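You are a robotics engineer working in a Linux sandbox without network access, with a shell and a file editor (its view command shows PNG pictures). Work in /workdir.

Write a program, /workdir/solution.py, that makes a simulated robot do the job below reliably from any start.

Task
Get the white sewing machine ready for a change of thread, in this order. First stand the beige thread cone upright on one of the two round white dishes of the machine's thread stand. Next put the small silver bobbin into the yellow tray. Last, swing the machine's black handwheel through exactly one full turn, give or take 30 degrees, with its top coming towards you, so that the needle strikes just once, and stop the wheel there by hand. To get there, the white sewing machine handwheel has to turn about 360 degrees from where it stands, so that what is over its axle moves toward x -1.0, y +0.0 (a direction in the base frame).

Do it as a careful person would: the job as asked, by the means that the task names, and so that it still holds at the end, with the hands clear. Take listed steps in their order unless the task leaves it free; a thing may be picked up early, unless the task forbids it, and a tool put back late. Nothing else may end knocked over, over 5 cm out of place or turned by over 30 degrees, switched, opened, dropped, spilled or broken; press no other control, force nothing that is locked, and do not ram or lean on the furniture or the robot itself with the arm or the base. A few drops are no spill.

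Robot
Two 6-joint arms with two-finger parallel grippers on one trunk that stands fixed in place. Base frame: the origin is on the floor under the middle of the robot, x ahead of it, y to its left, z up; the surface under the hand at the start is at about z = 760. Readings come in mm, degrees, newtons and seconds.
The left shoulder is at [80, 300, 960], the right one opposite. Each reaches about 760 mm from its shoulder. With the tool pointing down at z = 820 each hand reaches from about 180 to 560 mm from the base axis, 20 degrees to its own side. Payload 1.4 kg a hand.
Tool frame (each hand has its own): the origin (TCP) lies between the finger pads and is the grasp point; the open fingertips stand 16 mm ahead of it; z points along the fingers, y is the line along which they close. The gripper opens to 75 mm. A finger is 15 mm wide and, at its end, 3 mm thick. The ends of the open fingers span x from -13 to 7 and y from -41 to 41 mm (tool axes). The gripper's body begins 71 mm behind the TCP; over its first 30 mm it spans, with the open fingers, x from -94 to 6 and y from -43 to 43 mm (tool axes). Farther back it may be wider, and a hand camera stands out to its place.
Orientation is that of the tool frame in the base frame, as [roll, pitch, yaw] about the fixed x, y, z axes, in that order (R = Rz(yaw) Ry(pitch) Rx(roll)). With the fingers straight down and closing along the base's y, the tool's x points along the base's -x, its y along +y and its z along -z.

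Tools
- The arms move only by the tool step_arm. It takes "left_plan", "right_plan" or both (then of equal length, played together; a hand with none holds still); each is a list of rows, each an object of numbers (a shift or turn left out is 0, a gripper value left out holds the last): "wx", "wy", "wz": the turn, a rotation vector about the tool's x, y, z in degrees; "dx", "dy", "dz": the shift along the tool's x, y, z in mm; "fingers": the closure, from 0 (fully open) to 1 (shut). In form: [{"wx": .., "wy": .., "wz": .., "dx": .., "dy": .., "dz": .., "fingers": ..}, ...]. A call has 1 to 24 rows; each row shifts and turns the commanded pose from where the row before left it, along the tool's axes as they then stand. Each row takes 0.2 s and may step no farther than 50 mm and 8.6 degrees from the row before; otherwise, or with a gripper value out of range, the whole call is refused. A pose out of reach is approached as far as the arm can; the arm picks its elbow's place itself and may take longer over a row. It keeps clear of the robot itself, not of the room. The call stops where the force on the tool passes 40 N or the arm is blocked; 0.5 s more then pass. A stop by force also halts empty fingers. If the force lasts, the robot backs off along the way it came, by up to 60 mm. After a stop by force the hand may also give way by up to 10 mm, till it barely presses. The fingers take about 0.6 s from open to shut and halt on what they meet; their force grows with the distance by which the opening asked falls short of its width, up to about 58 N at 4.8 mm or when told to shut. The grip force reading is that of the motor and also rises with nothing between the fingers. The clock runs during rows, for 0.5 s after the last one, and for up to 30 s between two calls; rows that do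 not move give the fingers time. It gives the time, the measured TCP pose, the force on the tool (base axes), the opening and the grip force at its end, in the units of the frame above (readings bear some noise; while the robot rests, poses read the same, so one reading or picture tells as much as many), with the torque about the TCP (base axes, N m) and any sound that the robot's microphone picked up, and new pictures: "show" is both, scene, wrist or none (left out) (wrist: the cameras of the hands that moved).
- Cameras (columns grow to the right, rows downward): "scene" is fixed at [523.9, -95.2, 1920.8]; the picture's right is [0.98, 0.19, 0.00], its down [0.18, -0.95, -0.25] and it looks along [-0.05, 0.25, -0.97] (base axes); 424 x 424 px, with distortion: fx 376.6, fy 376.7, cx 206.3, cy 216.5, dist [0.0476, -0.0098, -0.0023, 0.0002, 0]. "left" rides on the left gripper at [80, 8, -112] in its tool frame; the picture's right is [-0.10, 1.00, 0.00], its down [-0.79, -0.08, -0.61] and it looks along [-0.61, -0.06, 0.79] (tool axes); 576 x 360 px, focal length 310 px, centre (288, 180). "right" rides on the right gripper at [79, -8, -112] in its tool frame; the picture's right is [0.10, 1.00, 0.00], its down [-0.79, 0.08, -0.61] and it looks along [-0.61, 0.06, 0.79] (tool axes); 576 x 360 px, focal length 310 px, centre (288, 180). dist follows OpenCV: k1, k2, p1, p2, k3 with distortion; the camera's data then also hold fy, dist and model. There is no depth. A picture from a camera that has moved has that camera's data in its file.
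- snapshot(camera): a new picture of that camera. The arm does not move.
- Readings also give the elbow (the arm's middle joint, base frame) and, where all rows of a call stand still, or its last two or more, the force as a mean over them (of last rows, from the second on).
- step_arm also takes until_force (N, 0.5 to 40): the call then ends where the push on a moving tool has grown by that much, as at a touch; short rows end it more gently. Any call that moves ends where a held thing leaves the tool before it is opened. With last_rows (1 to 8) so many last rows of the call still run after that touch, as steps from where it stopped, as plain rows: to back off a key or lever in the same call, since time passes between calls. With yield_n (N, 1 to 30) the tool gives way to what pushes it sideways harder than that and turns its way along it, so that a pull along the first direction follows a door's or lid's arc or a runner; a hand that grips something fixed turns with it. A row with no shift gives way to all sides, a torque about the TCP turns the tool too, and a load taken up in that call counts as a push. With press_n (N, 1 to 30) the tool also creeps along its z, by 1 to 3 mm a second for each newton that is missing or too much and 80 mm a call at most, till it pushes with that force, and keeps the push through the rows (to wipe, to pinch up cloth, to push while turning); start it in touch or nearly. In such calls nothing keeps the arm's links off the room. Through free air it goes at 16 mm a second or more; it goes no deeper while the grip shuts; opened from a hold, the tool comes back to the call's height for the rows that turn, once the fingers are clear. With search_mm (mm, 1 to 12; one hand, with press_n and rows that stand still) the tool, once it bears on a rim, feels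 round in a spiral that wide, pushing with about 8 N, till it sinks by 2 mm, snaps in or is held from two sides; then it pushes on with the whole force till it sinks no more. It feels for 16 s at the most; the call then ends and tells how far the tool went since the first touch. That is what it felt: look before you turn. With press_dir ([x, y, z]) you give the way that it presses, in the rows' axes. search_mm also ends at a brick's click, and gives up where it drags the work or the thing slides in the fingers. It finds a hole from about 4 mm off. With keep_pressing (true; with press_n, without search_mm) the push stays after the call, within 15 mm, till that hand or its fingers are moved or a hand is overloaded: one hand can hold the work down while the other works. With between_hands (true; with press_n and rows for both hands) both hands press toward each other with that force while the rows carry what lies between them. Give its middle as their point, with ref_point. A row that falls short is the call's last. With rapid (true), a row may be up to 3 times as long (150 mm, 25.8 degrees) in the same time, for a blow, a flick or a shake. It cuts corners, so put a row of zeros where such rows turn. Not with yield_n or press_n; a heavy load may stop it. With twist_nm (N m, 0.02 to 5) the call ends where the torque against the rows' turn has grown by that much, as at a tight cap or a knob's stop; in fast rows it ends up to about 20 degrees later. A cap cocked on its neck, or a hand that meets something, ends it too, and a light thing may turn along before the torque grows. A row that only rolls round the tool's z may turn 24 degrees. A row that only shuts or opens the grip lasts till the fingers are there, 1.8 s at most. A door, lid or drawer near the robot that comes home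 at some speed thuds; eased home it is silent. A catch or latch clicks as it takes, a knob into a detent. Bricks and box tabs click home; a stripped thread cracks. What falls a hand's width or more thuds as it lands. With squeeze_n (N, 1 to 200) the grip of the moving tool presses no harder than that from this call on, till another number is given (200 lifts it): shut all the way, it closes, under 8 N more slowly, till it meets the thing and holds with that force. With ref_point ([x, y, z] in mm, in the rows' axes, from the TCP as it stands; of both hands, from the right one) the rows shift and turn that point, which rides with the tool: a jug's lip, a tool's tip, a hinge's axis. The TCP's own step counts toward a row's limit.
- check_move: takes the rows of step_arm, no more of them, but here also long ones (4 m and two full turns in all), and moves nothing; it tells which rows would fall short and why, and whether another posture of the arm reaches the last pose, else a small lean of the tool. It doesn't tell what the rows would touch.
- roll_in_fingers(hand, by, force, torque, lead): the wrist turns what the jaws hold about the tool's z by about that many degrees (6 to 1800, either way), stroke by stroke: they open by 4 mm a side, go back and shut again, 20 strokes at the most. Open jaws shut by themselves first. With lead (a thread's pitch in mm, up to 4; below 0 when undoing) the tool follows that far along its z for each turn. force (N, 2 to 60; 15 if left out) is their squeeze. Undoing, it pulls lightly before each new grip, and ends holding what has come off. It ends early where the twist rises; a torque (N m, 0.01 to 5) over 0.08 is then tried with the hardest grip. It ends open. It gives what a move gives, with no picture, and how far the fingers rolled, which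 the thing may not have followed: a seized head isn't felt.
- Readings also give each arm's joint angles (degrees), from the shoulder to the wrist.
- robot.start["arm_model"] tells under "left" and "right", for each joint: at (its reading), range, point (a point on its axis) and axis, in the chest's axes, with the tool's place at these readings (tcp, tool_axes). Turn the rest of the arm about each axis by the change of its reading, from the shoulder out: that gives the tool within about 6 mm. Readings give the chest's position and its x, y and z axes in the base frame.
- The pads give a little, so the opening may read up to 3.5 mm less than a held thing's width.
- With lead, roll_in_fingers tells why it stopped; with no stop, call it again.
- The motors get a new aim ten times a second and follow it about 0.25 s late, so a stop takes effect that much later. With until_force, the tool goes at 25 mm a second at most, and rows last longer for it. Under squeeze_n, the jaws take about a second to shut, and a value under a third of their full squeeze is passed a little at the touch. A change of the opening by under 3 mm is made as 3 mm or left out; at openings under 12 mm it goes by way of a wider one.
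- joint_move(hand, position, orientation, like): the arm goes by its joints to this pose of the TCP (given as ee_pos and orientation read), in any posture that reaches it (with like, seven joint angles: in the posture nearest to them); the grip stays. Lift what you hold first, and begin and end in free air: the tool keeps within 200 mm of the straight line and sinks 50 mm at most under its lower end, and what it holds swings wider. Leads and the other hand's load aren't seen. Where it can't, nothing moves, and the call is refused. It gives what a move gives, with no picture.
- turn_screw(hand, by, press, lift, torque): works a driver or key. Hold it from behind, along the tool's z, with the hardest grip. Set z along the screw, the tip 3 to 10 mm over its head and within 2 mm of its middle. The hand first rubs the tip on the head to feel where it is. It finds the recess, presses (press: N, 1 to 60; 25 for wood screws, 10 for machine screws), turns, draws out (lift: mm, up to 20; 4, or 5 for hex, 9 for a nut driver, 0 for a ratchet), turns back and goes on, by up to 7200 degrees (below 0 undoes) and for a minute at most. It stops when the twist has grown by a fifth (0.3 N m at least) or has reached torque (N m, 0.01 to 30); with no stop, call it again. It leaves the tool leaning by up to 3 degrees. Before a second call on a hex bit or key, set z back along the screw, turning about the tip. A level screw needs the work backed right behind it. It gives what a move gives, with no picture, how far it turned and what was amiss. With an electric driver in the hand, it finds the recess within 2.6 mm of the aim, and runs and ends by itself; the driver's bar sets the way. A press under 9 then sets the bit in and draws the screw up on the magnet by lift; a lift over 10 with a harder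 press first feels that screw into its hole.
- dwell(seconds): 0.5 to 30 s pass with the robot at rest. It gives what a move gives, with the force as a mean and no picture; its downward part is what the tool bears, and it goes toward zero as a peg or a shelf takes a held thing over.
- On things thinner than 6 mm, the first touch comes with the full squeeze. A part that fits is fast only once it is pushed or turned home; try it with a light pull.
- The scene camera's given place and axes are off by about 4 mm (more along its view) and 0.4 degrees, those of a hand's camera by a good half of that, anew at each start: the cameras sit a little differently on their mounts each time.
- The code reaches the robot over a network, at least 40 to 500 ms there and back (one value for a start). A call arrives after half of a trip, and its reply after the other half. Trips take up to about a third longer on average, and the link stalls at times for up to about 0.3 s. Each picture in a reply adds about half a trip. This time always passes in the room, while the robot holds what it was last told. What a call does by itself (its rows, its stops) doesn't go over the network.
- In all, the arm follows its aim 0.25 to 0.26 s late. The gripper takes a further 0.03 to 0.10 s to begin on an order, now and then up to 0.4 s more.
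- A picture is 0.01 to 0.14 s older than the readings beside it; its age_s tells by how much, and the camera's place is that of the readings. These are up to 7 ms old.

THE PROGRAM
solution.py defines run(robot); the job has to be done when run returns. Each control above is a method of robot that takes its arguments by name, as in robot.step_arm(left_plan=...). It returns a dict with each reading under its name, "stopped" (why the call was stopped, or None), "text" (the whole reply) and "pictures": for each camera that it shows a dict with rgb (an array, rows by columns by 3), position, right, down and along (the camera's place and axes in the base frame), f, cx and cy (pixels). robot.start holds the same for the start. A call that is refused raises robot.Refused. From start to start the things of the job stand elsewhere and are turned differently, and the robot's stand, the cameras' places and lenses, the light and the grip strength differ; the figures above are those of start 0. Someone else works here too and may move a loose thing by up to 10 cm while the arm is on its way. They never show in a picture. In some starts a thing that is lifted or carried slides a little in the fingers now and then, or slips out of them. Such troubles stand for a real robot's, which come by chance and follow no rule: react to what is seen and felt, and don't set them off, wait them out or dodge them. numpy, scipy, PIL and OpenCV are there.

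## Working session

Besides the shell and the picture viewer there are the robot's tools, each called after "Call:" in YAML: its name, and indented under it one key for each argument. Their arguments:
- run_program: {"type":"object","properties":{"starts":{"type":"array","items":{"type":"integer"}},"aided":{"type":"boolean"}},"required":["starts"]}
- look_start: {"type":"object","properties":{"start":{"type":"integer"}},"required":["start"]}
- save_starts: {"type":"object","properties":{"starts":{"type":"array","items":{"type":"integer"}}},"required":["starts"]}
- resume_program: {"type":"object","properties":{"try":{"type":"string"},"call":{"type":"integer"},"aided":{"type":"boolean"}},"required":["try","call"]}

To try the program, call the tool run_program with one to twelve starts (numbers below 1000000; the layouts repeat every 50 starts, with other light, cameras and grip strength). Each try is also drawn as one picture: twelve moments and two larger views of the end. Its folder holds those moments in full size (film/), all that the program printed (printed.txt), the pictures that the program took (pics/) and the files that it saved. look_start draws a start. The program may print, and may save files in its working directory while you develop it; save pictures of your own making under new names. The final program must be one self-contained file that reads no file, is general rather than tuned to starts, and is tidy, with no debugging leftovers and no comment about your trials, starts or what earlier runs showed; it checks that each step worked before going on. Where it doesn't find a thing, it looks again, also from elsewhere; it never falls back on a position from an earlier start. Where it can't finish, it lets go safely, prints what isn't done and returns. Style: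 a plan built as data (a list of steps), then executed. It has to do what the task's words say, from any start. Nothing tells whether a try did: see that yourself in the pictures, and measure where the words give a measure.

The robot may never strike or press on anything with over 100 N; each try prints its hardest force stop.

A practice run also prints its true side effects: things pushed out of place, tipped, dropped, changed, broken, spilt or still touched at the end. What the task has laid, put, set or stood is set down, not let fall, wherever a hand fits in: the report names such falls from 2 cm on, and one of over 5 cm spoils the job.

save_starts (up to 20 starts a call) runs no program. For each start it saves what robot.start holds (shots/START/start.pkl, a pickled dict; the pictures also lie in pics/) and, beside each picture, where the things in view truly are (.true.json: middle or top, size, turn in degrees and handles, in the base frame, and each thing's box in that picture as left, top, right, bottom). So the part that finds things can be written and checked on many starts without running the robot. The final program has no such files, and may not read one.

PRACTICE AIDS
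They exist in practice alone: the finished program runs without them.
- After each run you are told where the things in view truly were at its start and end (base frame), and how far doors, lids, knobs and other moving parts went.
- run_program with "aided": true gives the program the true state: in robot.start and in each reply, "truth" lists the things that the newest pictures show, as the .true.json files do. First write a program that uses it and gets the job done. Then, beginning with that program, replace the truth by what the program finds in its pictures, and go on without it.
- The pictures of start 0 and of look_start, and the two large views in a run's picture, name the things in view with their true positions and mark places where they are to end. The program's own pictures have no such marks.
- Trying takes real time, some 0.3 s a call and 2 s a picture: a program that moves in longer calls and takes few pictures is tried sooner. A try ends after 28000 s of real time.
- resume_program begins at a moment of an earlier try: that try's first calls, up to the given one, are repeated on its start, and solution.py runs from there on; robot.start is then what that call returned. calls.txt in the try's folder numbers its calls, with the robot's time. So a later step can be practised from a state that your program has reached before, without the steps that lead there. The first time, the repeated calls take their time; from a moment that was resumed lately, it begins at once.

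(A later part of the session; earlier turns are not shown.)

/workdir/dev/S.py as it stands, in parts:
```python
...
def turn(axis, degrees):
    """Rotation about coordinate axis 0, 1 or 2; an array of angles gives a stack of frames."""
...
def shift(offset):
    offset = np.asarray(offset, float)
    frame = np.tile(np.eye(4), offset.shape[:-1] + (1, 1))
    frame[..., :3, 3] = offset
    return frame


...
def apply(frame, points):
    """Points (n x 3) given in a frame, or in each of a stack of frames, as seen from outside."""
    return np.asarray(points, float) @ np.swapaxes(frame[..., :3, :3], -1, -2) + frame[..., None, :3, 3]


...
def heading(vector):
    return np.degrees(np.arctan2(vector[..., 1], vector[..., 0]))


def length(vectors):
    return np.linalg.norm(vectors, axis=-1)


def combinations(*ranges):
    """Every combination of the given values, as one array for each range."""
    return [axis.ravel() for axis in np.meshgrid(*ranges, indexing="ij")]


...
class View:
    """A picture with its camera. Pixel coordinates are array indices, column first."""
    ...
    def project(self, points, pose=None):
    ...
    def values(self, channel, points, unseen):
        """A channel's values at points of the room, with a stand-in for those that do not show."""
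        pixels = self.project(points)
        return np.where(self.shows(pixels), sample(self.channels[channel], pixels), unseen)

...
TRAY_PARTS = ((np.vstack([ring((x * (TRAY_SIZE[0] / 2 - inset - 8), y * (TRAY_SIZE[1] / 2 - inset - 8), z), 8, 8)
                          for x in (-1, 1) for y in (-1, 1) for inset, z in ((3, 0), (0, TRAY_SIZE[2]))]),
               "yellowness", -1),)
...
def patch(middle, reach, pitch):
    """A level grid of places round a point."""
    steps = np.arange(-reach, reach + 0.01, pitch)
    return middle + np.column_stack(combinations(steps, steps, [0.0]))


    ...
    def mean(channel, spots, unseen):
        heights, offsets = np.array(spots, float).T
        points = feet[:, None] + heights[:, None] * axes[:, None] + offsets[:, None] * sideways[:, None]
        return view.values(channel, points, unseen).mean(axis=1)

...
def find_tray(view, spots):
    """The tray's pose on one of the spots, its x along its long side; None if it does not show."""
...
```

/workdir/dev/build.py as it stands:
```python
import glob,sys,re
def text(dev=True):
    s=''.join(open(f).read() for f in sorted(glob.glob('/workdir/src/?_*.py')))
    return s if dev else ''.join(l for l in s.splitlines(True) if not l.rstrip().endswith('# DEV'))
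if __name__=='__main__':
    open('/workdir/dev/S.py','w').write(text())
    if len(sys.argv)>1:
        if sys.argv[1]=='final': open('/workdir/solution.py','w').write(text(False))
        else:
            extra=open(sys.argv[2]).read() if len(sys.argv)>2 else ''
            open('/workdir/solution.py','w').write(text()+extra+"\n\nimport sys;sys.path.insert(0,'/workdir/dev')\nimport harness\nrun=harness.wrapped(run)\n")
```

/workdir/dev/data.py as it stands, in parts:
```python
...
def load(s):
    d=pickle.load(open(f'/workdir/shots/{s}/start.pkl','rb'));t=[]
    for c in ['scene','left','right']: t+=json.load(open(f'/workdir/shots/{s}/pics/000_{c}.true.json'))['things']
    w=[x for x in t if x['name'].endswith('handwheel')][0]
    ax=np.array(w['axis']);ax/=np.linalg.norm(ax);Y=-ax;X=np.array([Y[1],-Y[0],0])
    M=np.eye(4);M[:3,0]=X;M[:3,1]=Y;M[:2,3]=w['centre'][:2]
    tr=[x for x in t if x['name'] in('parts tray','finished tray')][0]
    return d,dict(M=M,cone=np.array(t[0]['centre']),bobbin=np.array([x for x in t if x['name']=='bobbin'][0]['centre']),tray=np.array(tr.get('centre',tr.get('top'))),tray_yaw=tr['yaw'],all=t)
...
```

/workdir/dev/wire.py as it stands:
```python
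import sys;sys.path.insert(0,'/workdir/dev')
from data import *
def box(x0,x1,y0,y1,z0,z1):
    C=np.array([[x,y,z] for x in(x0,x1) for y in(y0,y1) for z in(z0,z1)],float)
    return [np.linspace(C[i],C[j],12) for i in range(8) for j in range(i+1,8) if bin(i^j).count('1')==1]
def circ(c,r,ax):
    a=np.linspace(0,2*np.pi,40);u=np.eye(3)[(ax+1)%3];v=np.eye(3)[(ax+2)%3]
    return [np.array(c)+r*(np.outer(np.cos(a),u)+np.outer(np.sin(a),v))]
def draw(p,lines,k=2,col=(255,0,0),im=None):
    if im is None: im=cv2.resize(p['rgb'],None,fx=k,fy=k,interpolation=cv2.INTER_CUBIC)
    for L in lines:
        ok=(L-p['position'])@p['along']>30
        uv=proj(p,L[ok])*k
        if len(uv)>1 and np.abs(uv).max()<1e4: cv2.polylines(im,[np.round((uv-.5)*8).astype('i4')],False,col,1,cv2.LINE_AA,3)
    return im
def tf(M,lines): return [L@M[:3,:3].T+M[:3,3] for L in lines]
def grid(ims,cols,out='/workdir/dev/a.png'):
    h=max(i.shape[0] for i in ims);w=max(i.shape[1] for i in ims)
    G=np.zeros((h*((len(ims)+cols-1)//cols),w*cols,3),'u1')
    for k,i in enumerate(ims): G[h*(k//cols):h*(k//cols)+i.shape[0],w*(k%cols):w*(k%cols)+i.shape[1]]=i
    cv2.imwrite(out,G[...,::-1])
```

View /workdir/runs/043_start1108/film.png

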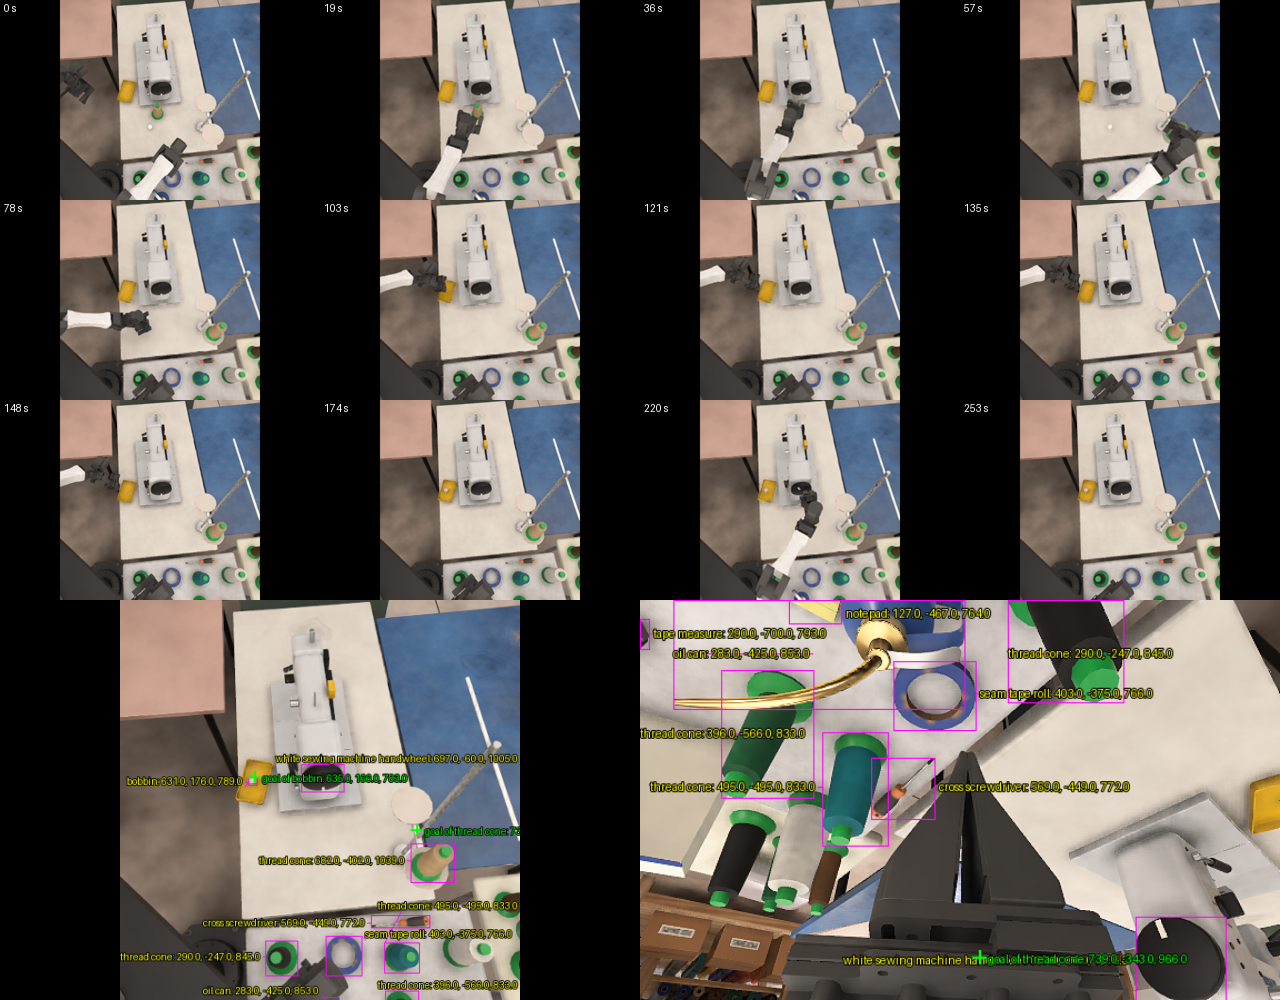

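```bash
cd /workdir && cat src/c_vision.py | sed -n 1,240p
```

```text
# ---------------------------------------------------------------- pictures

class View:
    """A picture with its camera. Pixel coordinates are array indices, column first."""

    def __init__(self, picture):
        self.rgb = np.asarray(picture["rgb"], np.float32)
        self.height, self.width = self.rgb.shape[:2]
        self.pose = shift(picture["position"])
        axes = np.column_stack([picture["right"], picture["down"], picture["along"]])
        self.pose[:3, :3] = Rotation.from_matrix(axes).as_matrix()
        self.focal = np.array([picture["f"], picture.get("fy", picture["f"])])
        self.centre = np.array([picture["cx"], picture["cy"]]) - 0.5
        self.lens = np.array(picture.get("dist", np.zeros(5)), float)
        self.covered = np.zeros((self.height, self.width), bool)

    @cached_property
    def colours(self):
        """The picture without its colour cast, with the room's whites near 1."""
        pixels = blur(self.rgb, 0.6).reshape(-1, 3) + 8.0
        light = pixels.min(axis=1)
        whites = pixels[(light > np.percentile(light, 75)) & (light < np.percentile(light, 97) + 1)]
        return (pixels / np.median(whites, axis=0)).reshape(self.rgb.shape).astype(np.float32)

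    @cached_property
    def channels(self):
        red, green, blue = np.moveaxis(self.colours, -1, 0)
        warm, sunny = np.log(red / green), np.log(green / blue)
        return {"colour": self.colours,
                "hue": np.dstack([warm, sunny]),
                "light": self.colours.mean(axis=-1),
                "greenness": green - (red + blue) / 2,
                "yellowness": (red + green) / 2 - blue,
                "green": ramp(-warm, 0.1, 0.4) * ramp(sunny, 0.05, 0.25) * ramp(green, 0.15, 0.3),
                "deep green": ramp(-warm, 0.1, 0.3) * ramp(sunny, 0.0, 0.15) * ramp(green, 0.07, 0.12),
                "yellow": ramp(sunny, 0.45, 0.7) * ramp(warm, 0.0, 0.1) * ramp(red, 0.25, 0.4),
                "beige": (ramp(warm, 0.03, 0.09) * ramp(-warm, -0.36, -0.26) * ramp(sunny, 0.07, 0.15)
                          * ramp(-sunny, -0.6, -0.42) * ramp(green, 0.18, 0.3))}

    @property
    def eye(self):
        return self.pose[:3, 3]

    def project(self, points, pose=None):
        pose = self.pose if pose is None else pose
        local = (points - pose[:3, 3]) @ pose[:3, :3]
        x, y = np.moveaxis(local[..., :2] / np.maximum(local[..., 2:], 1.0), -1, 0)
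        k1, k2, p1, p2, k3 = self.lens
        r = np.minimum(x * x + y * y, 1.0)
        gain = 1 + r * (k1 + r * (k2 + r * k3))
        x, y = np.clip(x, -9, 9), np.clip(y, -9, 9)
        bent = x * gain + 2 * p1 * x * y + p2 * (r + 2 * x * x), y * gain + p1 * (r + 2 * y * y) + 2 * p2 * x * y
        return np.stack(bent, axis=-1) * self.focal + self.centre

    def rays(self, pixels):
        flat = ((np.asarray(pixels, float) - self.centre) / self.focal).reshape(-1, 1, 2)
        straight = cv2.undistortPoints(flat, np.eye(3), self.lens).reshape(-1, 2)
        rays = np.column_stack([straight, np.ones(len(straight))]) @ self.pose[:3, :3].T
        return rays / length(rays)[:, None]

    def on_level(self, pixels, level):
        """Where the rays through the pixels meet a horizontal plane."""
        rays = self.rays(pixels)
        return self.eye + rays * ((level - self.eye[2]) / np.minimum(rays[:, 2:], -1e-3))

    def scale(self, points):
        """Pixels per millimetre."""
        return self.focal[0] / np.maximum((points - self.eye) @ self.pose[:3, 2], 1.0)

    def shows(self, pixels):
        return sample((~self.covered).astype(np.float32), pixels) > 0.99

    def values(self, channel, points, unseen):
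        """A channel's values at points of the room, with a stand-in for those that do not show."""
        pixels = self.project(points)
        return np.where(self.shows(pixels), sample(self.channels[channel], pixels), unseen)

    def shape_mask(self, shapes, grow=0):
        """The pixels covered by convex shapes, each given by its corner points."""
        mask = np.zeros((self.height, self.width), np.uint8)
        for points in shapes:
            if self.scale(points).min() < self.focal[0]:
                cv2.fillConvexPoly(mask, cv2.convexHull(np.round(self.project(points) * 8).astype(np.int32)), 1, shift=3)
        return cv2.dilate(mask, np.ones((2 * grow + 1,) * 2, np.uint8)) > 0

    def ball_mask(self, centres, radii):
        mask = np.zeros((self.height, self.width), np.uint8)
        for pixel, size in zip(self.project(centres), radii * self.scale(centres)):
            if size < self.width:
                cv2.circle(mask, tuple(int(v) for v in np.round(pixel)), int(np.ceil(size)), 1, -1)
        return mask > 0


def sample(image, pixels):
    """Values between pixels; zero outside of the picture."""
    where = np.moveaxis(pixels, -1, 0)[::-1]
    if image.ndim == 2:
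        return ndimage.map_coordinates(image, where, order=1)
    return np.stack([ndimage.map_coordinates(image[..., c], where, order=1) for c in range(image.shape[2])], axis=-1)


def blur(image, sigma):
    return cv2.GaussianBlur(np.asarray(image, np.float32), (0, 0), sigma)


def ramp(values, low, high):
    return np.clip((values - low) / (high - low), 0.0, 1.0).astype(np.float32)


def peaks(scores, count, apart):
    """Flat indices of the highest local maxima."""
    found = np.flatnonzero(scores == ndimage.maximum_filter(scores, apart))
    return found[np.argsort(-scores.ravel()[found])[:count]]


def normals_of(start, end):
    along = end - start
    return along[..., ::-1] * (1, -1) / np.maximum(length(along)[..., None], 1e-9)


def nearest_edges(image, pixels, normals, reach, sign=0):
    """Offset along each normal to the clearest edge within reach, and its steepness.

    With a sign, only edges count where the single channel rises (+1) or falls (-1) along the normal.
    """
    steps = np.arange(-reach - 1.0, reach + 1.01, 0.5)
    profiles = sample(image, pixels[:, None] + steps[:, None] * normals[:, None])
    slopes = profiles[:, 2:] - profiles[:, :-2]
    slopes = length(slopes) if image.ndim == 3 else np.maximum(sign * slopes, 0) if sign else np.abs(slopes)
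    steps = steps[1:-1]
    best = 1 + np.argmax((slopes * np.exp(-0.5 * (steps / reach) ** 2))[:, 1:-1], axis=1)
    before, at, after = (slopes[np.arange(len(best)), best + k] for k in (-1, 0, 1))
    return steps[best] + np.clip(0.25 * (after - before) / np.maximum(2 * at - before - after, 1e-6), -0.5, 0.5), at


def fit_outline(outline, find_edges, spread, reaches):
    """Parameters, near zero within their spread, that lay an outline on the picture's edges.

    outline(parameters) gives pixels and normals; find_edges(pixels, normals, reach) gives offsets and weights.
    Also tells which share of the outline then lies on an edge.
    """
    spread = np.asarray(spread, float)
    scaled = np.zeros(len(spread))
    for reach in reaches:
        pixels, normals = outline(scaled * spread, renew=True)
        offsets, weights = find_edges(pixels, normals, reach)
        slopes = np.column_stack([np.sum((outline((scaled + 0.01 * step) * spread)[0] - pixels) * normals, axis=1)
                                  for step in np.eye(len(spread))]) / 0.01
        change = np.zeros(len(spread))
        for tolerance in np.geomspace(reach, max(0.7, reach / 6), 6):
            trust = weights / (1 + ((offsets - slopes @ change) / tolerance) ** 2) ** 2
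            change = np.linalg.solve(slopes.T @ (trust[:, None] * slopes) + np.eye(len(spread)),
                                     slopes.T @ (trust * offsets) - scaled)
        scaled += change
    on_edge = (weights > 0.3) & (np.abs(offsets - slopes @ change) < 1.2)
    return scaled * spread, on_edge.sum() / max((weights > 0).sum(), 1)


# ---------------------------------------------------------------- finding the machine

def machine_lines():
    """Short strokes along the edges of the table, the bed and the dishes: their starts and their ends."""
    strokes = []
    for (x0, x1, y0, y1), level in ((TABLE, TABLE_TOP), (BED, BED_TOP)):
        path = np.array([(x0, y1, level), (x0, y0, level), (x1, y0, level), (x1, y1, level)])
        for start, end in zip(path[:-1], path[1:]):
            points = np.linspace(start, end, int(length(end - start) / 20))[1:-1]
            strokes.append((points, points + (end - start) / length(end - start)))
    for dish in DISHES:
        points = ring(dish, DISH_RADIUS - 0.5, 36)
        strokes.append((points, points + np.cross(UP, points - dish) / DISH_RADIUS))
    return np.vstack([s[0] for s in strokes]), np.vstack([s[1] for s in strokes])


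def machine_shapes(machine):
    shapes = [corners(box) for box in np.vstack([MACHINE_BOXES[1:], WHEEL_BOXES])]
    shapes += [post_rims(post) for post in np.vstack([STAND_POSTS, DISH_POSTS])]
    return [apply(machine, points) for points in shapes]


def edge_support(view, tones, starts, ends, width, faint=0.06):
    """How clearly, from 0 to 1, the picture has an edge along each stroke and not across it."""
    pixels = view.project(starts)
    normals = normals_of(pixels, view.project(ends))
    across, along = (length(sample(tones, pixels + width * step) - sample(tones, pixels - width * step))
                     for step in (normals, normals[..., ::-1] * (1, -1)))
    support = np.maximum(across - along, 0)
    return np.where(view.shows(pixels), support / (support + along + faint), 0.15)


def guess_machine(view):
    """Likely frames of the machine, best first: a round thing at the dishes' height, with the other edges to match."""
    tones = np.log(blur(view.rgb, 1.0) + 15.0)
    xs, ys = np.arange(0.0, 1000.0, 5.0), np.arange(-1000.0, 1000.0, 5.0)
    spots = np.column_stack(combinations(xs, ys, DISHES[0, 2:]))
    flat = sample(tones, view.project(spots)).reshape(len(xs), len(ys), 3)
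    slope_x, slope_y = np.gradient(flat, axis=(0, 1))
    roundness = np.zeros(flat.shape[:2])
    for x, y, _ in ring((0, 0, 0), 1.0, 32):
        across, along = length(slope_x * x + slope_y * y), length(slope_x * y - slope_y * x)
        support = np.maximum(across - along, 0) / (across + 0.03)
        roundness += ndimage.shift(support, (-x * DISH_RADIUS / 5, -y * DISH_RADIUS / 5), order=1)
    starts, ends = machine_lines()
    dish, yaws = combinations((0, 1), np.arange(-180.0, 180.0, 1.0))
    guesses = []
    for middle in spots[peaks(roundness, 30, 9)]:
        frames = shift(middle) @ turn(2, yaws) @ shift(-DISHES[dish])
        scores = edge_support(view, tones, apply(frames, starts), apply(frames, ends), 1.5).mean(axis=1)
        scores *= inverse(frames)[:, 0, 3] < TABLE[0]  # the robot stands on the operator's side
        guesses.append((scores.max(), frames[np.argmax(scores)]))
    return [frame for _, frame in sorted(guesses, key=lambda guess: -guess[0])]


def fit_machine(view, guess):
    """The machine's frame near a guess and the scene camera's corrected pose; None if the edges do not fit."""
    starts, ends = machine_lines()
    hidden = sample(view.shape_mask(machine_shapes(guess), 2).astype(np.float32), view.project(apply(guess, starts)))
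    kept = (starts[:, 2] > BED_TOP) | (hidden == 0)
    tones = np.log(blur(view.rgb, 0.6) + 15.0)

    def moved(p):
        return guess @ shift([p[0], p[1], 0]) @ turn(2, p[2]), view.pose @ shift(p[3:6]) @ twist(p[6:9])

    def outline(p, renew=False):
        frame, camera = moved(p)
        pixels = view.project(apply(frame, starts[kept]), camera)
        return pixels, normals_of(pixels, view.project(apply(frame, ends[kept]), camera))

    def find_edges(pixels, normals, reach):
        offsets, steepness = nearest_edges(tones, pixels, normals, reach)
        return offsets, (view.shows(pixels + 3 * normals) & view.shows(pixels - 3 * normals)) * ramp(steepness, 0, 0.08)

    best, share = fit_outline(outline, find_edges, (40, 40, 4, 3, 3, 6, 0.3, 0.3, 0.3), (6, 5, 4, 3, 2, 2))
    return moved(best) if share > 0.65 else None


def find_machine(view):
    return next(filter(None, (fit_machine(view, guess) for guess in guess_machine(view)[:8])), None)
```

```bash
cd /workdir && cat src/d_find.py
```

```text
# ---------------------------------------------------------------- finding the loose things and the wheel
# A part is a convex shape, the channel in which its outline shows, and whether that rises or falls outward.

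CONE_PARTS = ((rims(CONE_FOOT), "greenness", -1), (rims(CONE_THREAD), "colour", 0), (rims(CONE_TIP), "greenness", -1))
CONE_PATCHES = tuple((part[0], channel, -1) for part, channel in zip(CONE_PARTS, ("deep green", "thread", "deep green")))
TRAY_PARTS = ((np.vstack([ring((x * (TRAY_SIZE[0] / 2 - inset - 8), y * (TRAY_SIZE[1] / 2 - inset - 8), z), 8, 8)
                          for x in (-1, 1) for y in (-1, 1) for inset, z in ((3, 0), (0, TRAY_SIZE[2]))]),
               "yellowness", -1),)
WHEEL_PARTS = ((np.vstack([ring((0, y, 0), r, 32, axis=1) for y, r in WHEEL_PROFILE]), "light", 1),)


def table_spots(machine, pitch):
    """A grid of places on the near part of the table and on the machine's bed."""
    spots = np.column_stack(combinations(np.arange(TABLE[0] + 4, TABLE[1], pitch), np.arange(TABLE[2] + 4, 450, pitch),
                                         [TABLE_TOP]))
    spots[(spots[:, 0] > BED[0]) & (spots[:, 0] < BED[1]) & (spots[:, 1] > BED[2]), 2] = BED_TOP
    return apply(machine, spots)


def patch(middle, reach, pitch):
    """A level grid of places round a point."""
    steps = np.arange(-reach, reach + 0.01, pitch)
    return middle + np.column_stack(combinations(steps, steps, [0.0]))


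def silhouette(view, parts, pose):
    """Strokes round each part as the view sees it, in the thing's own frame, without those behind other parts."""
    hulls = [view.project(apply(pose, points)).astype(np.float32) for points, _, _ in parts]
    starts, ends, owners = [], [], []
    for owner, ((points, _, _), pixels) in enumerate(zip(parts, hulls)):
        order = cv2.convexHull(pixels, returnPoints=False).ravel()
        loop = np.append(order, order[0])
        run = np.concatenate([[0], np.cumsum(length(np.diff(pixels[loop], axis=0)))])
        marks = np.linspace(0, run[-1], int(np.clip(run[-1] / 3, 16, 90)), endpoint=False)
        here, ahead = (np.column_stack([np.interp(marks + lead, run, points[loop, k]) for k in range(3)])
                       for lead in (0.0, 0.2))
        others = [apply(pose, p) for k, (p, _, _) in enumerate(parts) if k != owner]
        free = sample(view.shape_mask(others).astype(np.float32), view.project(apply(pose, here))) < 0.99
        starts.append(here[free])
        ends.append(ahead[free])
        owners.append(np.full(free.sum(), owner))
    return np.vstack(starts), np.vstack(ends), np.concatenate(owners)


def fit_thing(view, parts, pose, spread, reaches, pivot_height=0.0):
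    """Lay a thing's outline on the picture. The spread is that of its shifts and turns along the base's axes."""
    pivot, strokes = apply(pose, [pivot_height * UP])[0], {}

    def moved(p):
        return shift(pivot + p[:3]) @ twist(p[3:]) @ shift(-pivot) @ pose

    def outline(p, renew=False):
        if renew:
            strokes["starts"], strokes["ends"], strokes["owners"] = silhouette(view, parts, moved(p))
        pixels = view.project(apply(moved(p), strokes["starts"]))
        return pixels, normals_of(pixels, view.project(apply(moved(p), strokes["ends"])))

    def find_edges(pixels, normals, reach):
        offsets, steepness = np.zeros((2, len(pixels)))
        for owner, (_, channel, sign) in enumerate(parts):
            mine = strokes["owners"] == owner
            offsets[mine], steepness[mine] = nearest_edges(view.channels[channel], pixels[mine], normals[mine], reach, sign)
        clear = view.shows(pixels + (reach + 1) * normals) & view.shows(pixels - (reach + 1) * normals)
        return offsets, clear * np.maximum(ramp(steepness, 0.005, 0.035), 1e-3)

    best, share = fit_outline(outline, find_edges, spread, reaches)
    return moved(best), share


def lying(azimuth):
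    """Pose of a cone on its side whose tip points along the azimuth, from the point under its middle."""
    slope = np.degrees(np.arctan2(CONE_FOOT[1][1] - CONE_THREAD[1][1], CONE_THREAD[1][0] - CONE_FOOT[1][0]))
    return turn(2, azimuth) @ shift([-70.0, 0.0, CONE_FOOT[1][1]]) @ turn(1, 90.0 + slope)


def cone_likeness(view, poses):
    """How well, from 0 to 1, the colours of the picture fit the cone at each pose."""
    feet, axes = poses[:, :3, 3], poses[:, :3, 2]
    sideways = np.cross(axes, feet + 70 * axes - view.eye)
    sideways /= np.maximum(length(sideways)[:, None], 1e-6)

    def mean(channel, spots, unseen):
        heights, offsets = np.array(spots, float).T
        points = feet[:, None] + heights[:, None] * axes[:, None] + offsets[:, None] * sideways[:, None]
        return view.values(channel, points, unseen).mean(axis=1)

    thread = mean("beige", [(h, s * (21 - h / 18)) for h in (30, 50, 70, 90, 115) for s in (-1, 1)], 0.4)
    beside = mean("beige", [(h, s * (37 - h / 16)) for h in (40, 70, 100, 125) for s in (-1, 1)], 0.3)
    tip = mean("green", [(142, -5), (142, 5), (146, 0)], 0.4)
    foot = mean("green", [(5, -32), (5, 32)], 0.4)
    return (np.sqrt(thread * (tip + foot) / 2) + thread - 0.5 * beside) / 2


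def find_cone(view, spots):
    """The cone's pose on one of the spots, upright or lying; None if it does not show."""
    beige = cv2.dilate(blur(view.channels["beige"] * ~view.covered, 1.0), np.ones((13, 13)))
    upright = shift(spots[sample(beige, view.project(spots + 70 * UP)) > 0.4])
    fallen = shift(spots[sample(beige, view.project(spots + 28 * UP)) > 0.4])[::2]
    poses = np.concatenate([upright, (fallen[:, None] @ lying(np.arange(0.0, 360.0, 12.0))).reshape(-1, 4, 4)])
    if not len(poses):
        return None
    scores = cone_likeness(view, poses) + 0.03 * poses[:, 2, 2]
    pose = poses[np.argmax(scores)]
    if scores.max() < 0.5:
        return None
    return fit_thing(view, CONE_PARTS, pose, (6, 6, 0.5, 0.1, 0.1, 0.1 if pose[2, 2] > 0.9 else 6), (3, 2, 2))[0]


def has_green_ends(view, cone):
    """Whether the cone's tip or foot is green, unless both are out of the picture or behind the thread."""
    ends = apply(cone, rims(((145.0, 8.0), (6.0, 33.0)), 8))
    pixels, thread = view.project(ends), view.shape_mask([apply(cone, rims(CONE_THREAD))], 3)
    in_sight = view.shows(pixels) & (sample(thread.astype(np.float32), pixels) == 0)
    return view.values("deep green", ends, 0.0).max() > 0.3 or not in_sight.any()


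def sight_cone(view, guess, leaning):
    """The cone's pose from close by, within about `leaning` degrees of the guess; None if it does not show."""
    steps = np.arange(-30.0, 31.0, 5.0)
    shifts = np.column_stack(combinations(steps, steps, steps[3:-3]))
    near = shift(shifts) @ guess
    starts, found = [guess, near[np.argmax(cone_likeness(view, near) - 0.001 * length(shifts))]], []
    labels = cv2.connectedComponents((view.channels["deep green"] > 0.5).astype(np.uint8))[1]
    for label in np.flatnonzero(np.bincount(labels.ravel())[1:] > 150) + 1:
        rays = view.rays(np.argwhere(labels == label)[:, ::-1])
        middle = rays.mean(axis=0)
        sideways = np.cross(middle, guess[:3, 2])
        distance = 2 * CONE_TIP[0][1] / np.ptp(rays @ sideways / length(sideways))
        if 90 < distance < 420:
            starts.append(shift(view.eye + distance * middle - apply(guess, [(0, 0, 139)])[0]) @ guess)
    for pose in starts:
        inside = view.project(apply(pose, np.column_stack(combinations((-12, 0, 12), (-12, 0, 12), (70, 85, 100)))))
        inside = inside[view.shows(inside)]
        if len(inside) < 6 or sample(view.channels["beige"], inside).mean() < 0.4:
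            continue
        hue = np.median(sample(view.channels["hue"], inside), axis=0)
        view.channels["thread"] = ramp(-length(blur(view.channels["hue"], 0.8) - hue), -0.14, -0.04)
        pose = fit_thing(view, CONE_PATCHES, pose, (12, 12, 12, *[leaning] * 3), (12, 8, 5), 120.0)[0]
        pose, share = fit_thing(view, CONE_PARTS, pose, (4, 4, 4, *[leaning / 2] * 3), (3, 2, 2), 120.0)
        if share > 0.55 and has_green_ends(view, pose):
            found.append((share, pose))
    return max(found, key=lambda item: item[0])[1] if found else None


def find_tray(view, spots):
    """The tray's pose on one of the spots, its x along its long side; None if it does not show."""
    reach = int(60 * np.median(view.scale(spots))) * 2 + 1
    yellow = cv2.dilate(blur(view.channels["yellow"] * ~view.covered, 2.0), np.ones((reach, reach)))
    spots = spots[sample(yellow, view.project(spots)) > 0.6]
    if not len(spots):
        return None
    poses = (shift(spots)[:, None] @ turn(2, np.arange(0.0, 180.0, 7.5))).reshape(-1, 4, 4)
    inside = np.column_stack(combinations(np.linspace(-66, 66, 6), np.linspace(-36, 36, 4), [12.0]))
    outside = np.array([(x, y, 12.0) for x in (-60, -20, 20, 60) for y in (-56, 56)]
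                       + [(x, y, 12.0) for x in (-86, 86) for y in (-30, 0, 30)])
    scores = (view.values("yellow", apply(poses, inside), 0.45).mean(axis=1)
              - 0.5 * view.values("yellow", apply(poses, outside), 0.0).mean(axis=1))
    if scores.max() < 0.6:
        return None
    reaches = np.array([12, 8, 5]) * max(view.scale(spots).mean(), 0.35)
    return fit_thing(view, TRAY_PARTS, poses[np.argmax(scores)], (8, 8, 3, 0.1, 0.1, 8), (*reaches, 2))[0]


def bobbin_likeness(view, spots):
    """How clearly, from 0 to 1, a colourless disc of the bobbin's size shows on each spot.

    From close by, its bore and the near side of its lower rim count too.
    """
    scale = np.median(view.scale(spots))
    width = np.clip(1.2 * scale, 1.0, 2.5)
    tones = np.log(blur(view.colours, 0.6 * width))

    def support(rim):
        starts = spots[:, None] + rim
        return edge_support(view, tones, starts, starts + np.cross(UP, rim) / BOBBIN_RADIUS, width, faint=0.03)

    rim = ring((0, 0, BOBBIN_HEIGHT), BOBBIN_RADIUS, 20)
    top = support(rim)
    likeness = (top + np.minimum(top, np.roll(top, 10, axis=1))).mean(axis=1) / 2
    if scale > 1.0:
        lower = rim * (1, 1, 0)
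        lower = lower[np.argsort(lower @ (view.eye - spots.mean(axis=0)))[-7:]]
        bore = ring((0, 0, BOBBIN_HEIGHT), BOBBIN_BORE, 8)
        likeness = 0.5 * likeness + 0.25 * support(lower).mean(axis=1) + 0.25 * support(bore).mean(axis=1)
    middle = sample(tones, view.project(spots[:, None] + rim[::2] * (0.5, 0.5, 1))).mean(axis=1)
    return likeness * ramp(-np.ptp(middle, axis=1), -0.5, -0.25)


def find_bobbins(view, spots, count, doubt=0.0):
    """The likeliest places of the bobbin among the spots, as (likeness, place), best first.

    What shows at a spot may truly lie up to `doubt` higher or lower.
    """
    def deepened(places, steps):
        rays = (places - view.eye) / (places - view.eye)[:, 2:]
        return np.vstack([places + rise * rays for rise in (np.linspace(-doubt, doubt, steps) if doubt else [0.0])])

    view.covered |= cv2.dilate(view.channels["deep green"], np.ones((3, 3))) > 0.6
    spots, found = spots[view.shows(view.project(spots + BOBBIN_HEIGHT * UP))], []
    if not len(spots):
        return found
    scores = bobbin_likeness(view, deepened(spots, 3)).reshape(-1, len(spots)).max(axis=0)
    while len(found) < count and scores.max() > 0.1:
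        close = deepened(patch(spots[np.argmax(scores)], 3, 0.5), 17)
        fine = bobbin_likeness(view, close)
        found.append((fine.max(), special.softmax(fine / 0.02) @ close))
        scores[length(spots - spots[np.argmax(scores)]) < 25] = 0
    return sorted(found, key=lambda item: -item[0])


def sight_bobbin(view, place, reach, doubt):
    """How clearly, and where, the bobbin shows from close by, within reach of a place."""
    return next(iter(find_bobbins(view, patch(place, reach, 1.5), 2, doubt)), (0.0, place))


def bobbin_shows_in_tray(view, guess):
    tray = find_tray(view, patch(guess[:3, 3], 60.0, 6.0))
    floor = np.column_stack(combinations(np.arange(-58.0, 59.0, 1.5), np.arange(-28.0, 29.0, 1.5), [TRAY_FLOOR]))
    return tray is not None and any(likeness > 0.36 for likeness, _ in find_bobbins(view, apply(tray, floor), 1, 5.0))


def sight_wheel(view, guess, reach):
    """The frame of the wheel's face, no farther than `reach` from the guess; None if it does not show."""
    steps = np.arange(-reach, reach + 0.1, 3.0)
    poses = guess @ shift(np.column_stack(combinations(steps, steps[::2], steps)))

    def lightness(radius):
        return ramp(view.values("light", apply(poses, ring((0, 3, 0), radius, 24, axis=1)), 0.37), 0.25, 0.55).mean(axis=1)

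    pose = poses[np.argmax(lightness(WHEEL_RADIUS + 6) - lightness(WHEEL_RADIUS - 5) - lightness(WHEEL_RADIUS - 20))]
    pose, share = fit_thing(view, WHEEL_PARTS, pose, (reach / 3, reach / 4, reach / 3, 1, 0.1, 1), (10, 7, 5, 3, 2))
    return shift(pose[:3, 3] - guess[:3, 3]) @ guess if share > 0.6 else None


def spoke(angles, radii):
    """Points on the wheel's face; the angle runs from its top toward the operator."""
    angles = np.radians(angles)
    return np.stack([-radii * np.sin(angles), 0 * radii * angles, radii * np.cos(angles)], axis=-1)


def find_mark(view, wheel):
    """The angle of the white mark on the wheel's face, or None."""
    angles = np.arange(0.0, 360.0)
    pixels = view.project(apply(wheel, spoke(angles[:, None], np.arange(29.0, 47.0, 2.0)) - (0, 1, 0)))
    shown, light = view.shows(pixels), sample(view.channels["light"], pixels)
    flanks = [(np.roll(shown, k, axis=0), np.roll(light, k, axis=0)) for k in (-13, 13)]
    shown = shown & flanks[0][0] & flanks[1][0]
    contrast = (shown * ramp(light - np.maximum(flanks[0][1], flanks[1][1]), 0.15, 0.45)).sum(axis=1)
    contrast = ndimage.gaussian_filter1d(contrast / np.maximum(shown.sum(axis=1), 4), 3.0, mode="wrap")
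    return angles[np.argmax(contrast)] if contrast.max() > 0.45 else None


def fingertip_offset(view, tool, opening):
    """The shift of a hand camera that puts the fingertips where its picture shows them; zero unless they show well."""
    tips = apply(tool, [(4.5, side * (opening / 2 + 2.3), FINGERTIP) for side in (-1, 1)])
    misses = []
    for column, row in view.project(tips):
        left, top = int(column) - 18, int(row) - 18
        window = view.channels["light"][top:top + 37, left:left + 37]
        ground, finger = np.median(window[:4]), window[-4:].min()
        if window[:4].min() < 0.75 * ground or finger > 0.5 * ground:
            return np.zeros(3)
        rows, columns = np.nonzero(window < (ground + finger) / 2)
        misses.append((left + columns[rows <= rows.min() + 2].mean() - column, top + rows.min() - row))
    agreed = np.ptp(misses, axis=0).max() < 9
    return agreed * np.append(-np.mean(misses, axis=0), 0) / view.scale(tips).mean()
```

```bash
cd /workdir && python dev/build.py && cat > dev/t_1108.py <<'EOF'
import sys,json,numpy as np,cv2
sys.path.insert(0,'/workdir/dev')
from S import *
np.set_printoptions(precision=1,suppress=True,linewidth=170)
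d='/workdir/runs/043_start1108/pics/'
ims=[]
for n in ('076','079','088','094','104','109','117','121','131','135'):
    j=json.load(open(d+n+'_left.json'));
    if n=='076': print(j.keys())
    j['rgb']=cv2.imread(d+n+'_left.png')[...,::-1]
    v=View(j)
    tray=shift([630,168,780])@turn(2,-152)
    for reach in (120,30):
        s=find_tray(View(j),patch(tray[:3,3],reach,6.0))
        print(n,reach,None if s is None else (s[:3,3],round(heading(s[:3,0]),1)),v.eye)
    im=np.ascontiguousarray(j['rgb'][...,::-1])
    if s is not None:
        cv2.polylines(im,[cv2.convexHull(v.project(apply(s,TRAY_PARTS[0][0])).astype(np.int32))],True,(0,0,255),1)
    cv2.putText(im,n,(5,20),0,0.7,(255,255,255),2)
    ims.append(cv2.resize(im,None,fx=.75,fy=.75))
cv2.imwrite('/workdir/dev/a.png',np.vstack([np.hstack(ims[0:8:2]),np.hstack(ims[1:8:2]),np.hstack(ims[8:]+[0*ims[0]]*2)]))
EOF
python dev/t_1108.py
```

```text
dict_keys(['position', 'right', 'down', 'along', 'f', 'cx', 'cy', 'age_s'])
076 120 (array([627.1, 158.7, 763.8]), np.float64(33.3)) [537.6 321.8 887.4]
076 30 (array([627. , 159.2, 764.1]), np.float64(33.5)) [537.6 321.8 887.4]
079 120 (array([629.9, 154.8, 768. ]), np.float64(30.3)) [551.1 284.4 848.1]
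079 30 (array([629.9, 154.7, 767.9]), np.float64(30.3)) [551.1 284.4 848.1]
088 120 (array([627.9, 157.9, 764.1]), np.float64(32.8)) [536.  321.1 885.6]
088 30 (array([627.9, 158.4, 764.2]), np.float64(33.1)) [536.  321.1 885.6]
094 120 (array([630.2, 156.2, 768.8]), np.float64(31.0)) [552.  283.9 846.7]
094 30 (array([630.3, 155.6, 768.5]), np.float64(30.7)) [552.  283.9 846.7]
104 120 (array([627.4, 158.7, 763.6]), np.float64(32.9)) [536.8 321.4 888.3]
104 30 (array([627.2, 160.3, 764.5]), np.float64(33.4)) [536.8 321.4 888.3]
109 120 (array([626.3, 162.9, 768.4]), np.float64(31.8)) [552.1 284.9 849.5]
109 30 (array([630.4, 156. , 768.4]), np.float64(30.3)) [552.1 284.9 849.5]
117 120 (array([627.7, 158.8, 763.8]), np.float64(33.0)) [536.8 320.4 885.9]
117 30 (array([627.6, 159.3, 764.1]), np.float64(33.1)) [536.8 320.4 885.9]
121 120 (array([625.7, 162.7, 767.9]), np.float64(32.7)) [551.8 284.1 847.5]
121 30 (array([630.4, 156.7, 768.5]), np.float64(30.3)) [551.8 284.1 847.5]
131 120 (array([625.4, 166. , 767. ]), np.float64(31.2)) [536.4 320.7 889.1]
131 30 (array([624.8, 167.2, 767.5]), np.float64(31.2)) [536.4 320.7 889.1]
135 120 (array([629.6, 154.6, 767.9]), np.float64(30.3)) [553.3 295.5 851. ]
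135 30 (array([629.6, 154.6, 767.9]), np.float64(30.3)) [553.3 295.5 851. ]
```

View /workdir/dev/a.png

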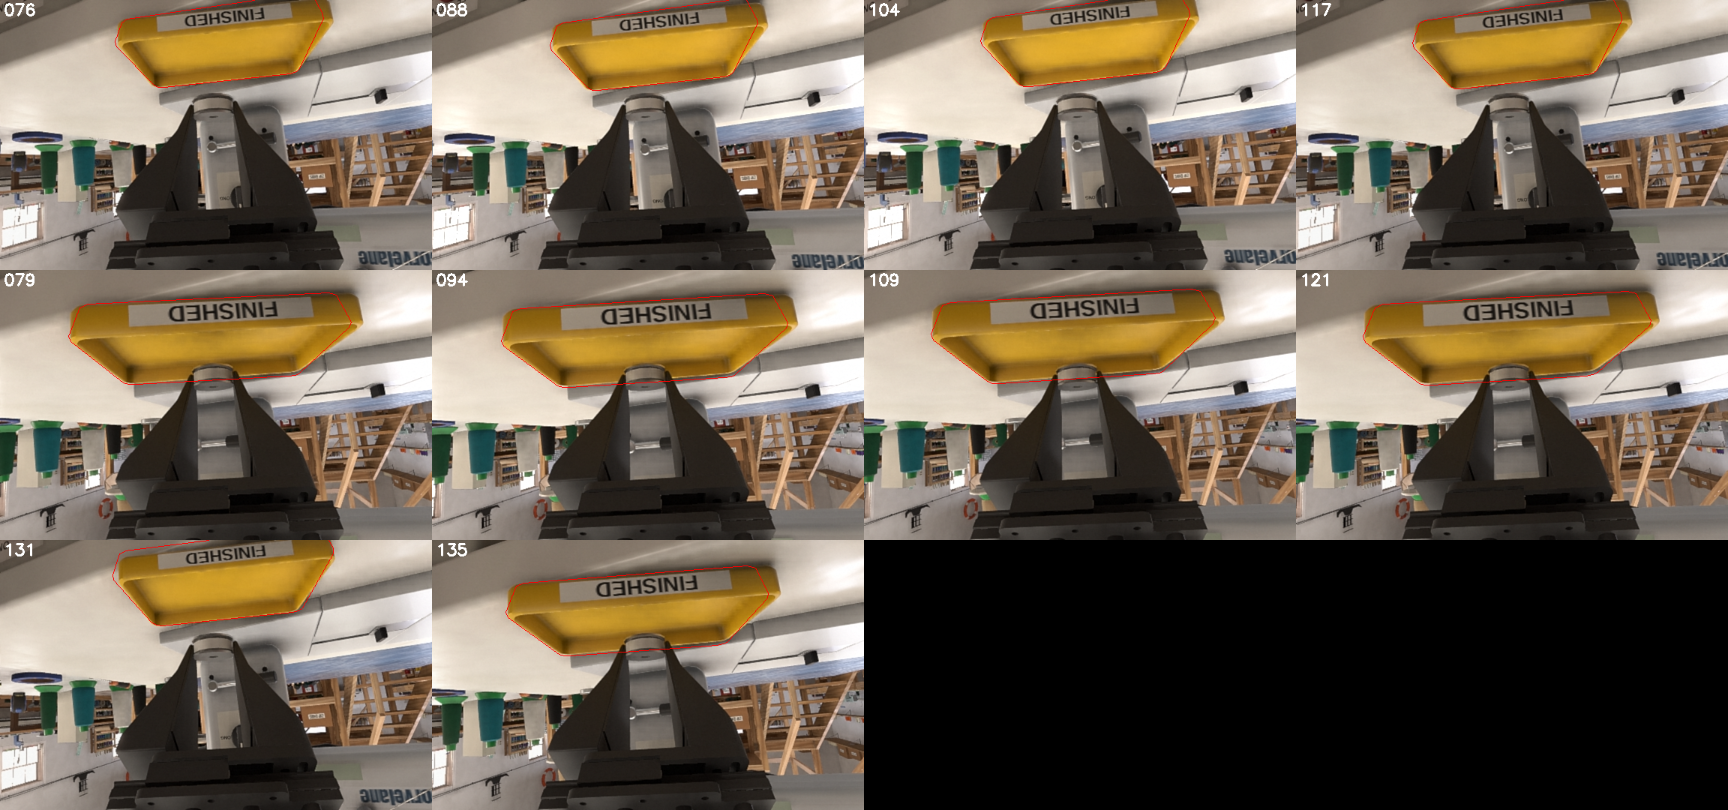

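```bash
cd /workdir && cat > dev/t_1108b.py <<'EOF'
import sys,json,numpy as np,cv2
sys.path.insert(0,'/workdir/dev')
from S import *
np.set_printoptions(precision=1,suppress=True,linewidth=170)
d='/workdir/runs/043_start1108/pics/'
def V(n):
    j=json.load(open(d+n+'_left.json'));j['rgb']=cv2.imread(d+n+'_left.png')[...,::-1];return View(j)
def score(view,spots):
    poses = (shift(spots)[:, None] @ turn(2, np.arange(0.0, 180.0, 7.5))).reshape(-1, 4, 4)
    inside = np.column_stack(combinations(np.linspace(-66, 66, 6), np.linspace(-36, 36, 4), [12.0]))
    outside = np.array([(x, y, 12.0) for x in (-60, -20, 20, 60) for y in (-56, 56)]
                       + [(x, y, 12.0) for x in (-86, 86) for y in (-30, 0, 30)])
    scores = (view.values("yellow", apply(poses, inside), 0.45).mean(axis=1)
              - 0.5 * view.values("yellow", apply(poses, outside), 0.0).mean(axis=1))
    p=poses[np.argmax(scores)]
    return round(scores.max(),2),p[:3,3],round(heading(p[:3,0]))
for a,b in (('076','079'),('088','094'),('104','109'),('117','121'),('131','135')):
    tray=shift([630,168,780])@turn(2,-152)
    print(score(V(a),patch(tray[:3,3],120,6.)))
    s=find_tray(V(a),patch(tray[:3,3],120,6.0))
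    print(score(V(b),patch(s[:3,3],30,6.)))
    t=find_tray(V(b),patch(s[:3,3],30,6.0))
    print(a,s[:3,3],heading(s[:3,0]),None if t is None else (t[:3,3],heading(t[:3,0]),length(apply(t-s,[(-60,0,0),(60,0,0)]))))
EOF
python dev/t_1108b.py; cat dev/t_tray.py | head -50
```

```text
(np.float32(0.88), array([618., 174., 780.]), 30)
(np.float32(0.85), array([627.1, 134.7, 763.8]), 38)
076 [627.1 158.7 763.8] 33.31991122023692 (array([639. , 103.4, 752.3]), np.float64(30.594705634842974), array([55.1, 60.3]))
(np.float32(0.91), array([618., 174., 780.]), 30)
(np.float32(0.8), array([621.9, 133.9, 764.1]), 30)
088 [627.9 157.9 764.1] 32.79794063943575 (array([628.5, 127.4, 760.4]), np.float64(18.27086336728619), array([18.2, 44.9]))
(np.float32(0.89), array([618., 174., 780.]), 30)
(np.float32(0.85), array([627.4, 134.7, 763.6]), 38)
104 [627.4 158.7 763.6] 32.94592381853986 (array([638.8, 103.2, 751.3]), np.float64(30.60950347696522), array([55.7, 60.2]))
(np.float32(0.86), array([618., 174., 780.]), 30)
(np.float32(0.85), array([621.7, 134.8, 763.8]), 30)
117 [627.7 158.8 763.8] 32.96719855709504 (array([628. , 129.8, 761.2]), np.float64(18.09638038163669), array([16.5, 43.6]))
(np.float32(0.9), array([618., 174., 780.]), 30)
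(np.float32(0.83), array([631.4, 148. , 767. ]), 23)
131 [625.4 166.  767. ] 31.1933120970336 (array([628.7, 145.1, 768.2]), np.float64(15.016822791127977), array([ 6.4, 37.7]))
from logs import *
ims=[]
want=dict((a.split(':')[0],None) for a in sys.argv[2:])
for name,log,notes in logs(int(sys.argv[1])):
    s=name.split('start')[1]
    if s not in want: continue
    i,tag,kw=[n for n in notes if n[1]=='tray seen'][0]
    h=kw['hand'];k=i;n=0
    while k<len(log) and n<3:
        if h in (log[k][2].get('pictures') or {}):
            v,r=view_at(log,k,h,kw['fixes'][h]);n+=1
            t=find_tray(v,patch(kw['tray'][:3,3],120.,6.))
            tr=truth(r,'yellow tray') or [x for x in r.get('truth',[]) if 'tray' in x['name']]
            print(s,k,show(kw['tray']),show(t),tr and tr[0].get('middle',tr[0]))
            im=overlay(v,[(TRAY_PARTS,t)]);im[v.covered]=im[v.covered]//2+60
            cv2.putText(im,f'{s}:{k}',(5,20),0,.6,(255,0,255),2);ims.append(im)
        k+=1
grid(ims,3)
```

```bash
cd /workdir && cat dev/logs.py; ls runs | awk -F_ '{print $1}' | uniq -c | tr '\n' ' '; ls runs/*/log.pkl | wc -l; df -h /workdir | tail -1
```

```text
import sys,glob,pickle;sys.path[:0]=['/workdir/dev']
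from wire import *
import S
from S import *
np.set_printoptions(precision=1,suppress=True,linewidth=170)
def logs(*runs):
    for n in runs:
        for f in sorted(glob.glob(f'/workdir/runs/{n:03d}_*/log.pkl')): yield (f.split('/')[-2],*pickle.load(open(f,'rb')))
def tool(r,h):
    ro,pi,ya=r[h+'_orientation'];return shift(r[h+'_ee_pos'])@turn(2,ya)@turn(1,pi)@turn(0,ro)
def joints(r,h): return np.array(r[h+'_joint angles'])[[0,1,3,4,5,6]]
def view_at(log,i,cam,fix=None):
    while cam not in (log[i][2].get('pictures') or {}): i-=1
    r={}
    for k in range(i+1): r.update(log[k][2])
    v=View(log[i][2]['pictures'][cam])
    if fix is not None: v.pose=v.pose@fix
    for h in HANDS:
        if h==cam: v.covered|=v.shape_mask([apply(tool(r,h),x) for x in gripper_shapes(r[h+'_opening'])],8)
        elif cam=='scene': v.covered|=v.ball_mask(*arm_balls(h,joints(r,h),r[h+'_opening']))
    return v,r
def overlay(v,items,k=1,col=(255,0,0)):
    im=cv2.resize(v.rgb.astype('u1'),None,fx=k,fy=k,interpolation=cv2.INTER_CUBIC)
    for parts,pose in items:
        if pose is None: continue
        for x,y in (v.project(apply(pose,silhouette(v,parts,pose)[0]))+.5)*k-.5:
            if 0<=x<im.shape[1]-1 and 0<=y<im.shape[0]-1: im[int(round(y)),int(round(x))]=col
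    return im
def truth(r,name): return [x for x in r.get('truth',[]) if x['name']==name]
def show(v):
    if v is None or isinstance(v,(str,bool,np.bool_)): return str(v)
    if np.shape(v)==(4,4): v=v[:3,3]
    v=np.asarray(v,float)
    return ('%.2f'%v if abs(v)<2 else '%.1f'%v) if v.ndim==0 else '['+' '.join(show(x) for x in v)+']'
def story(log,notes,only=None):
    for i,tag,kw in notes:
        if only and not any(tag.startswith(o) for o in only): continue
        print(i,'%.0fs'%log[i][2].get('time',-1),tag,*[f'{k}={show(v)}' for k,v in kw.items() if k not in('hand','fixes','M')])
if __name__=='__main__':
    for name,log,notes in logs(*[int(a) for a in sys.argv[1:] if a.isdigit()]):
        print('==',name);story(log,notes,[a for a in sys.argv[1:] if not a.isdigit()])
      1 004       1 005       1 006       1 007       1 008       1 009       1 010       1 011       1 012       1 013       2 014       8 015       8 021       4 022       8 023      10 024       1 025       9 026       4 027       4 028       1 029       4 030       3 031       8 032       7 033       1 034       1 035       1 036       1 037      12 038       1 039       1 040       1 041       1 042      12 043 91
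/dev/vda        252G  5.7G   76G   7% /
```

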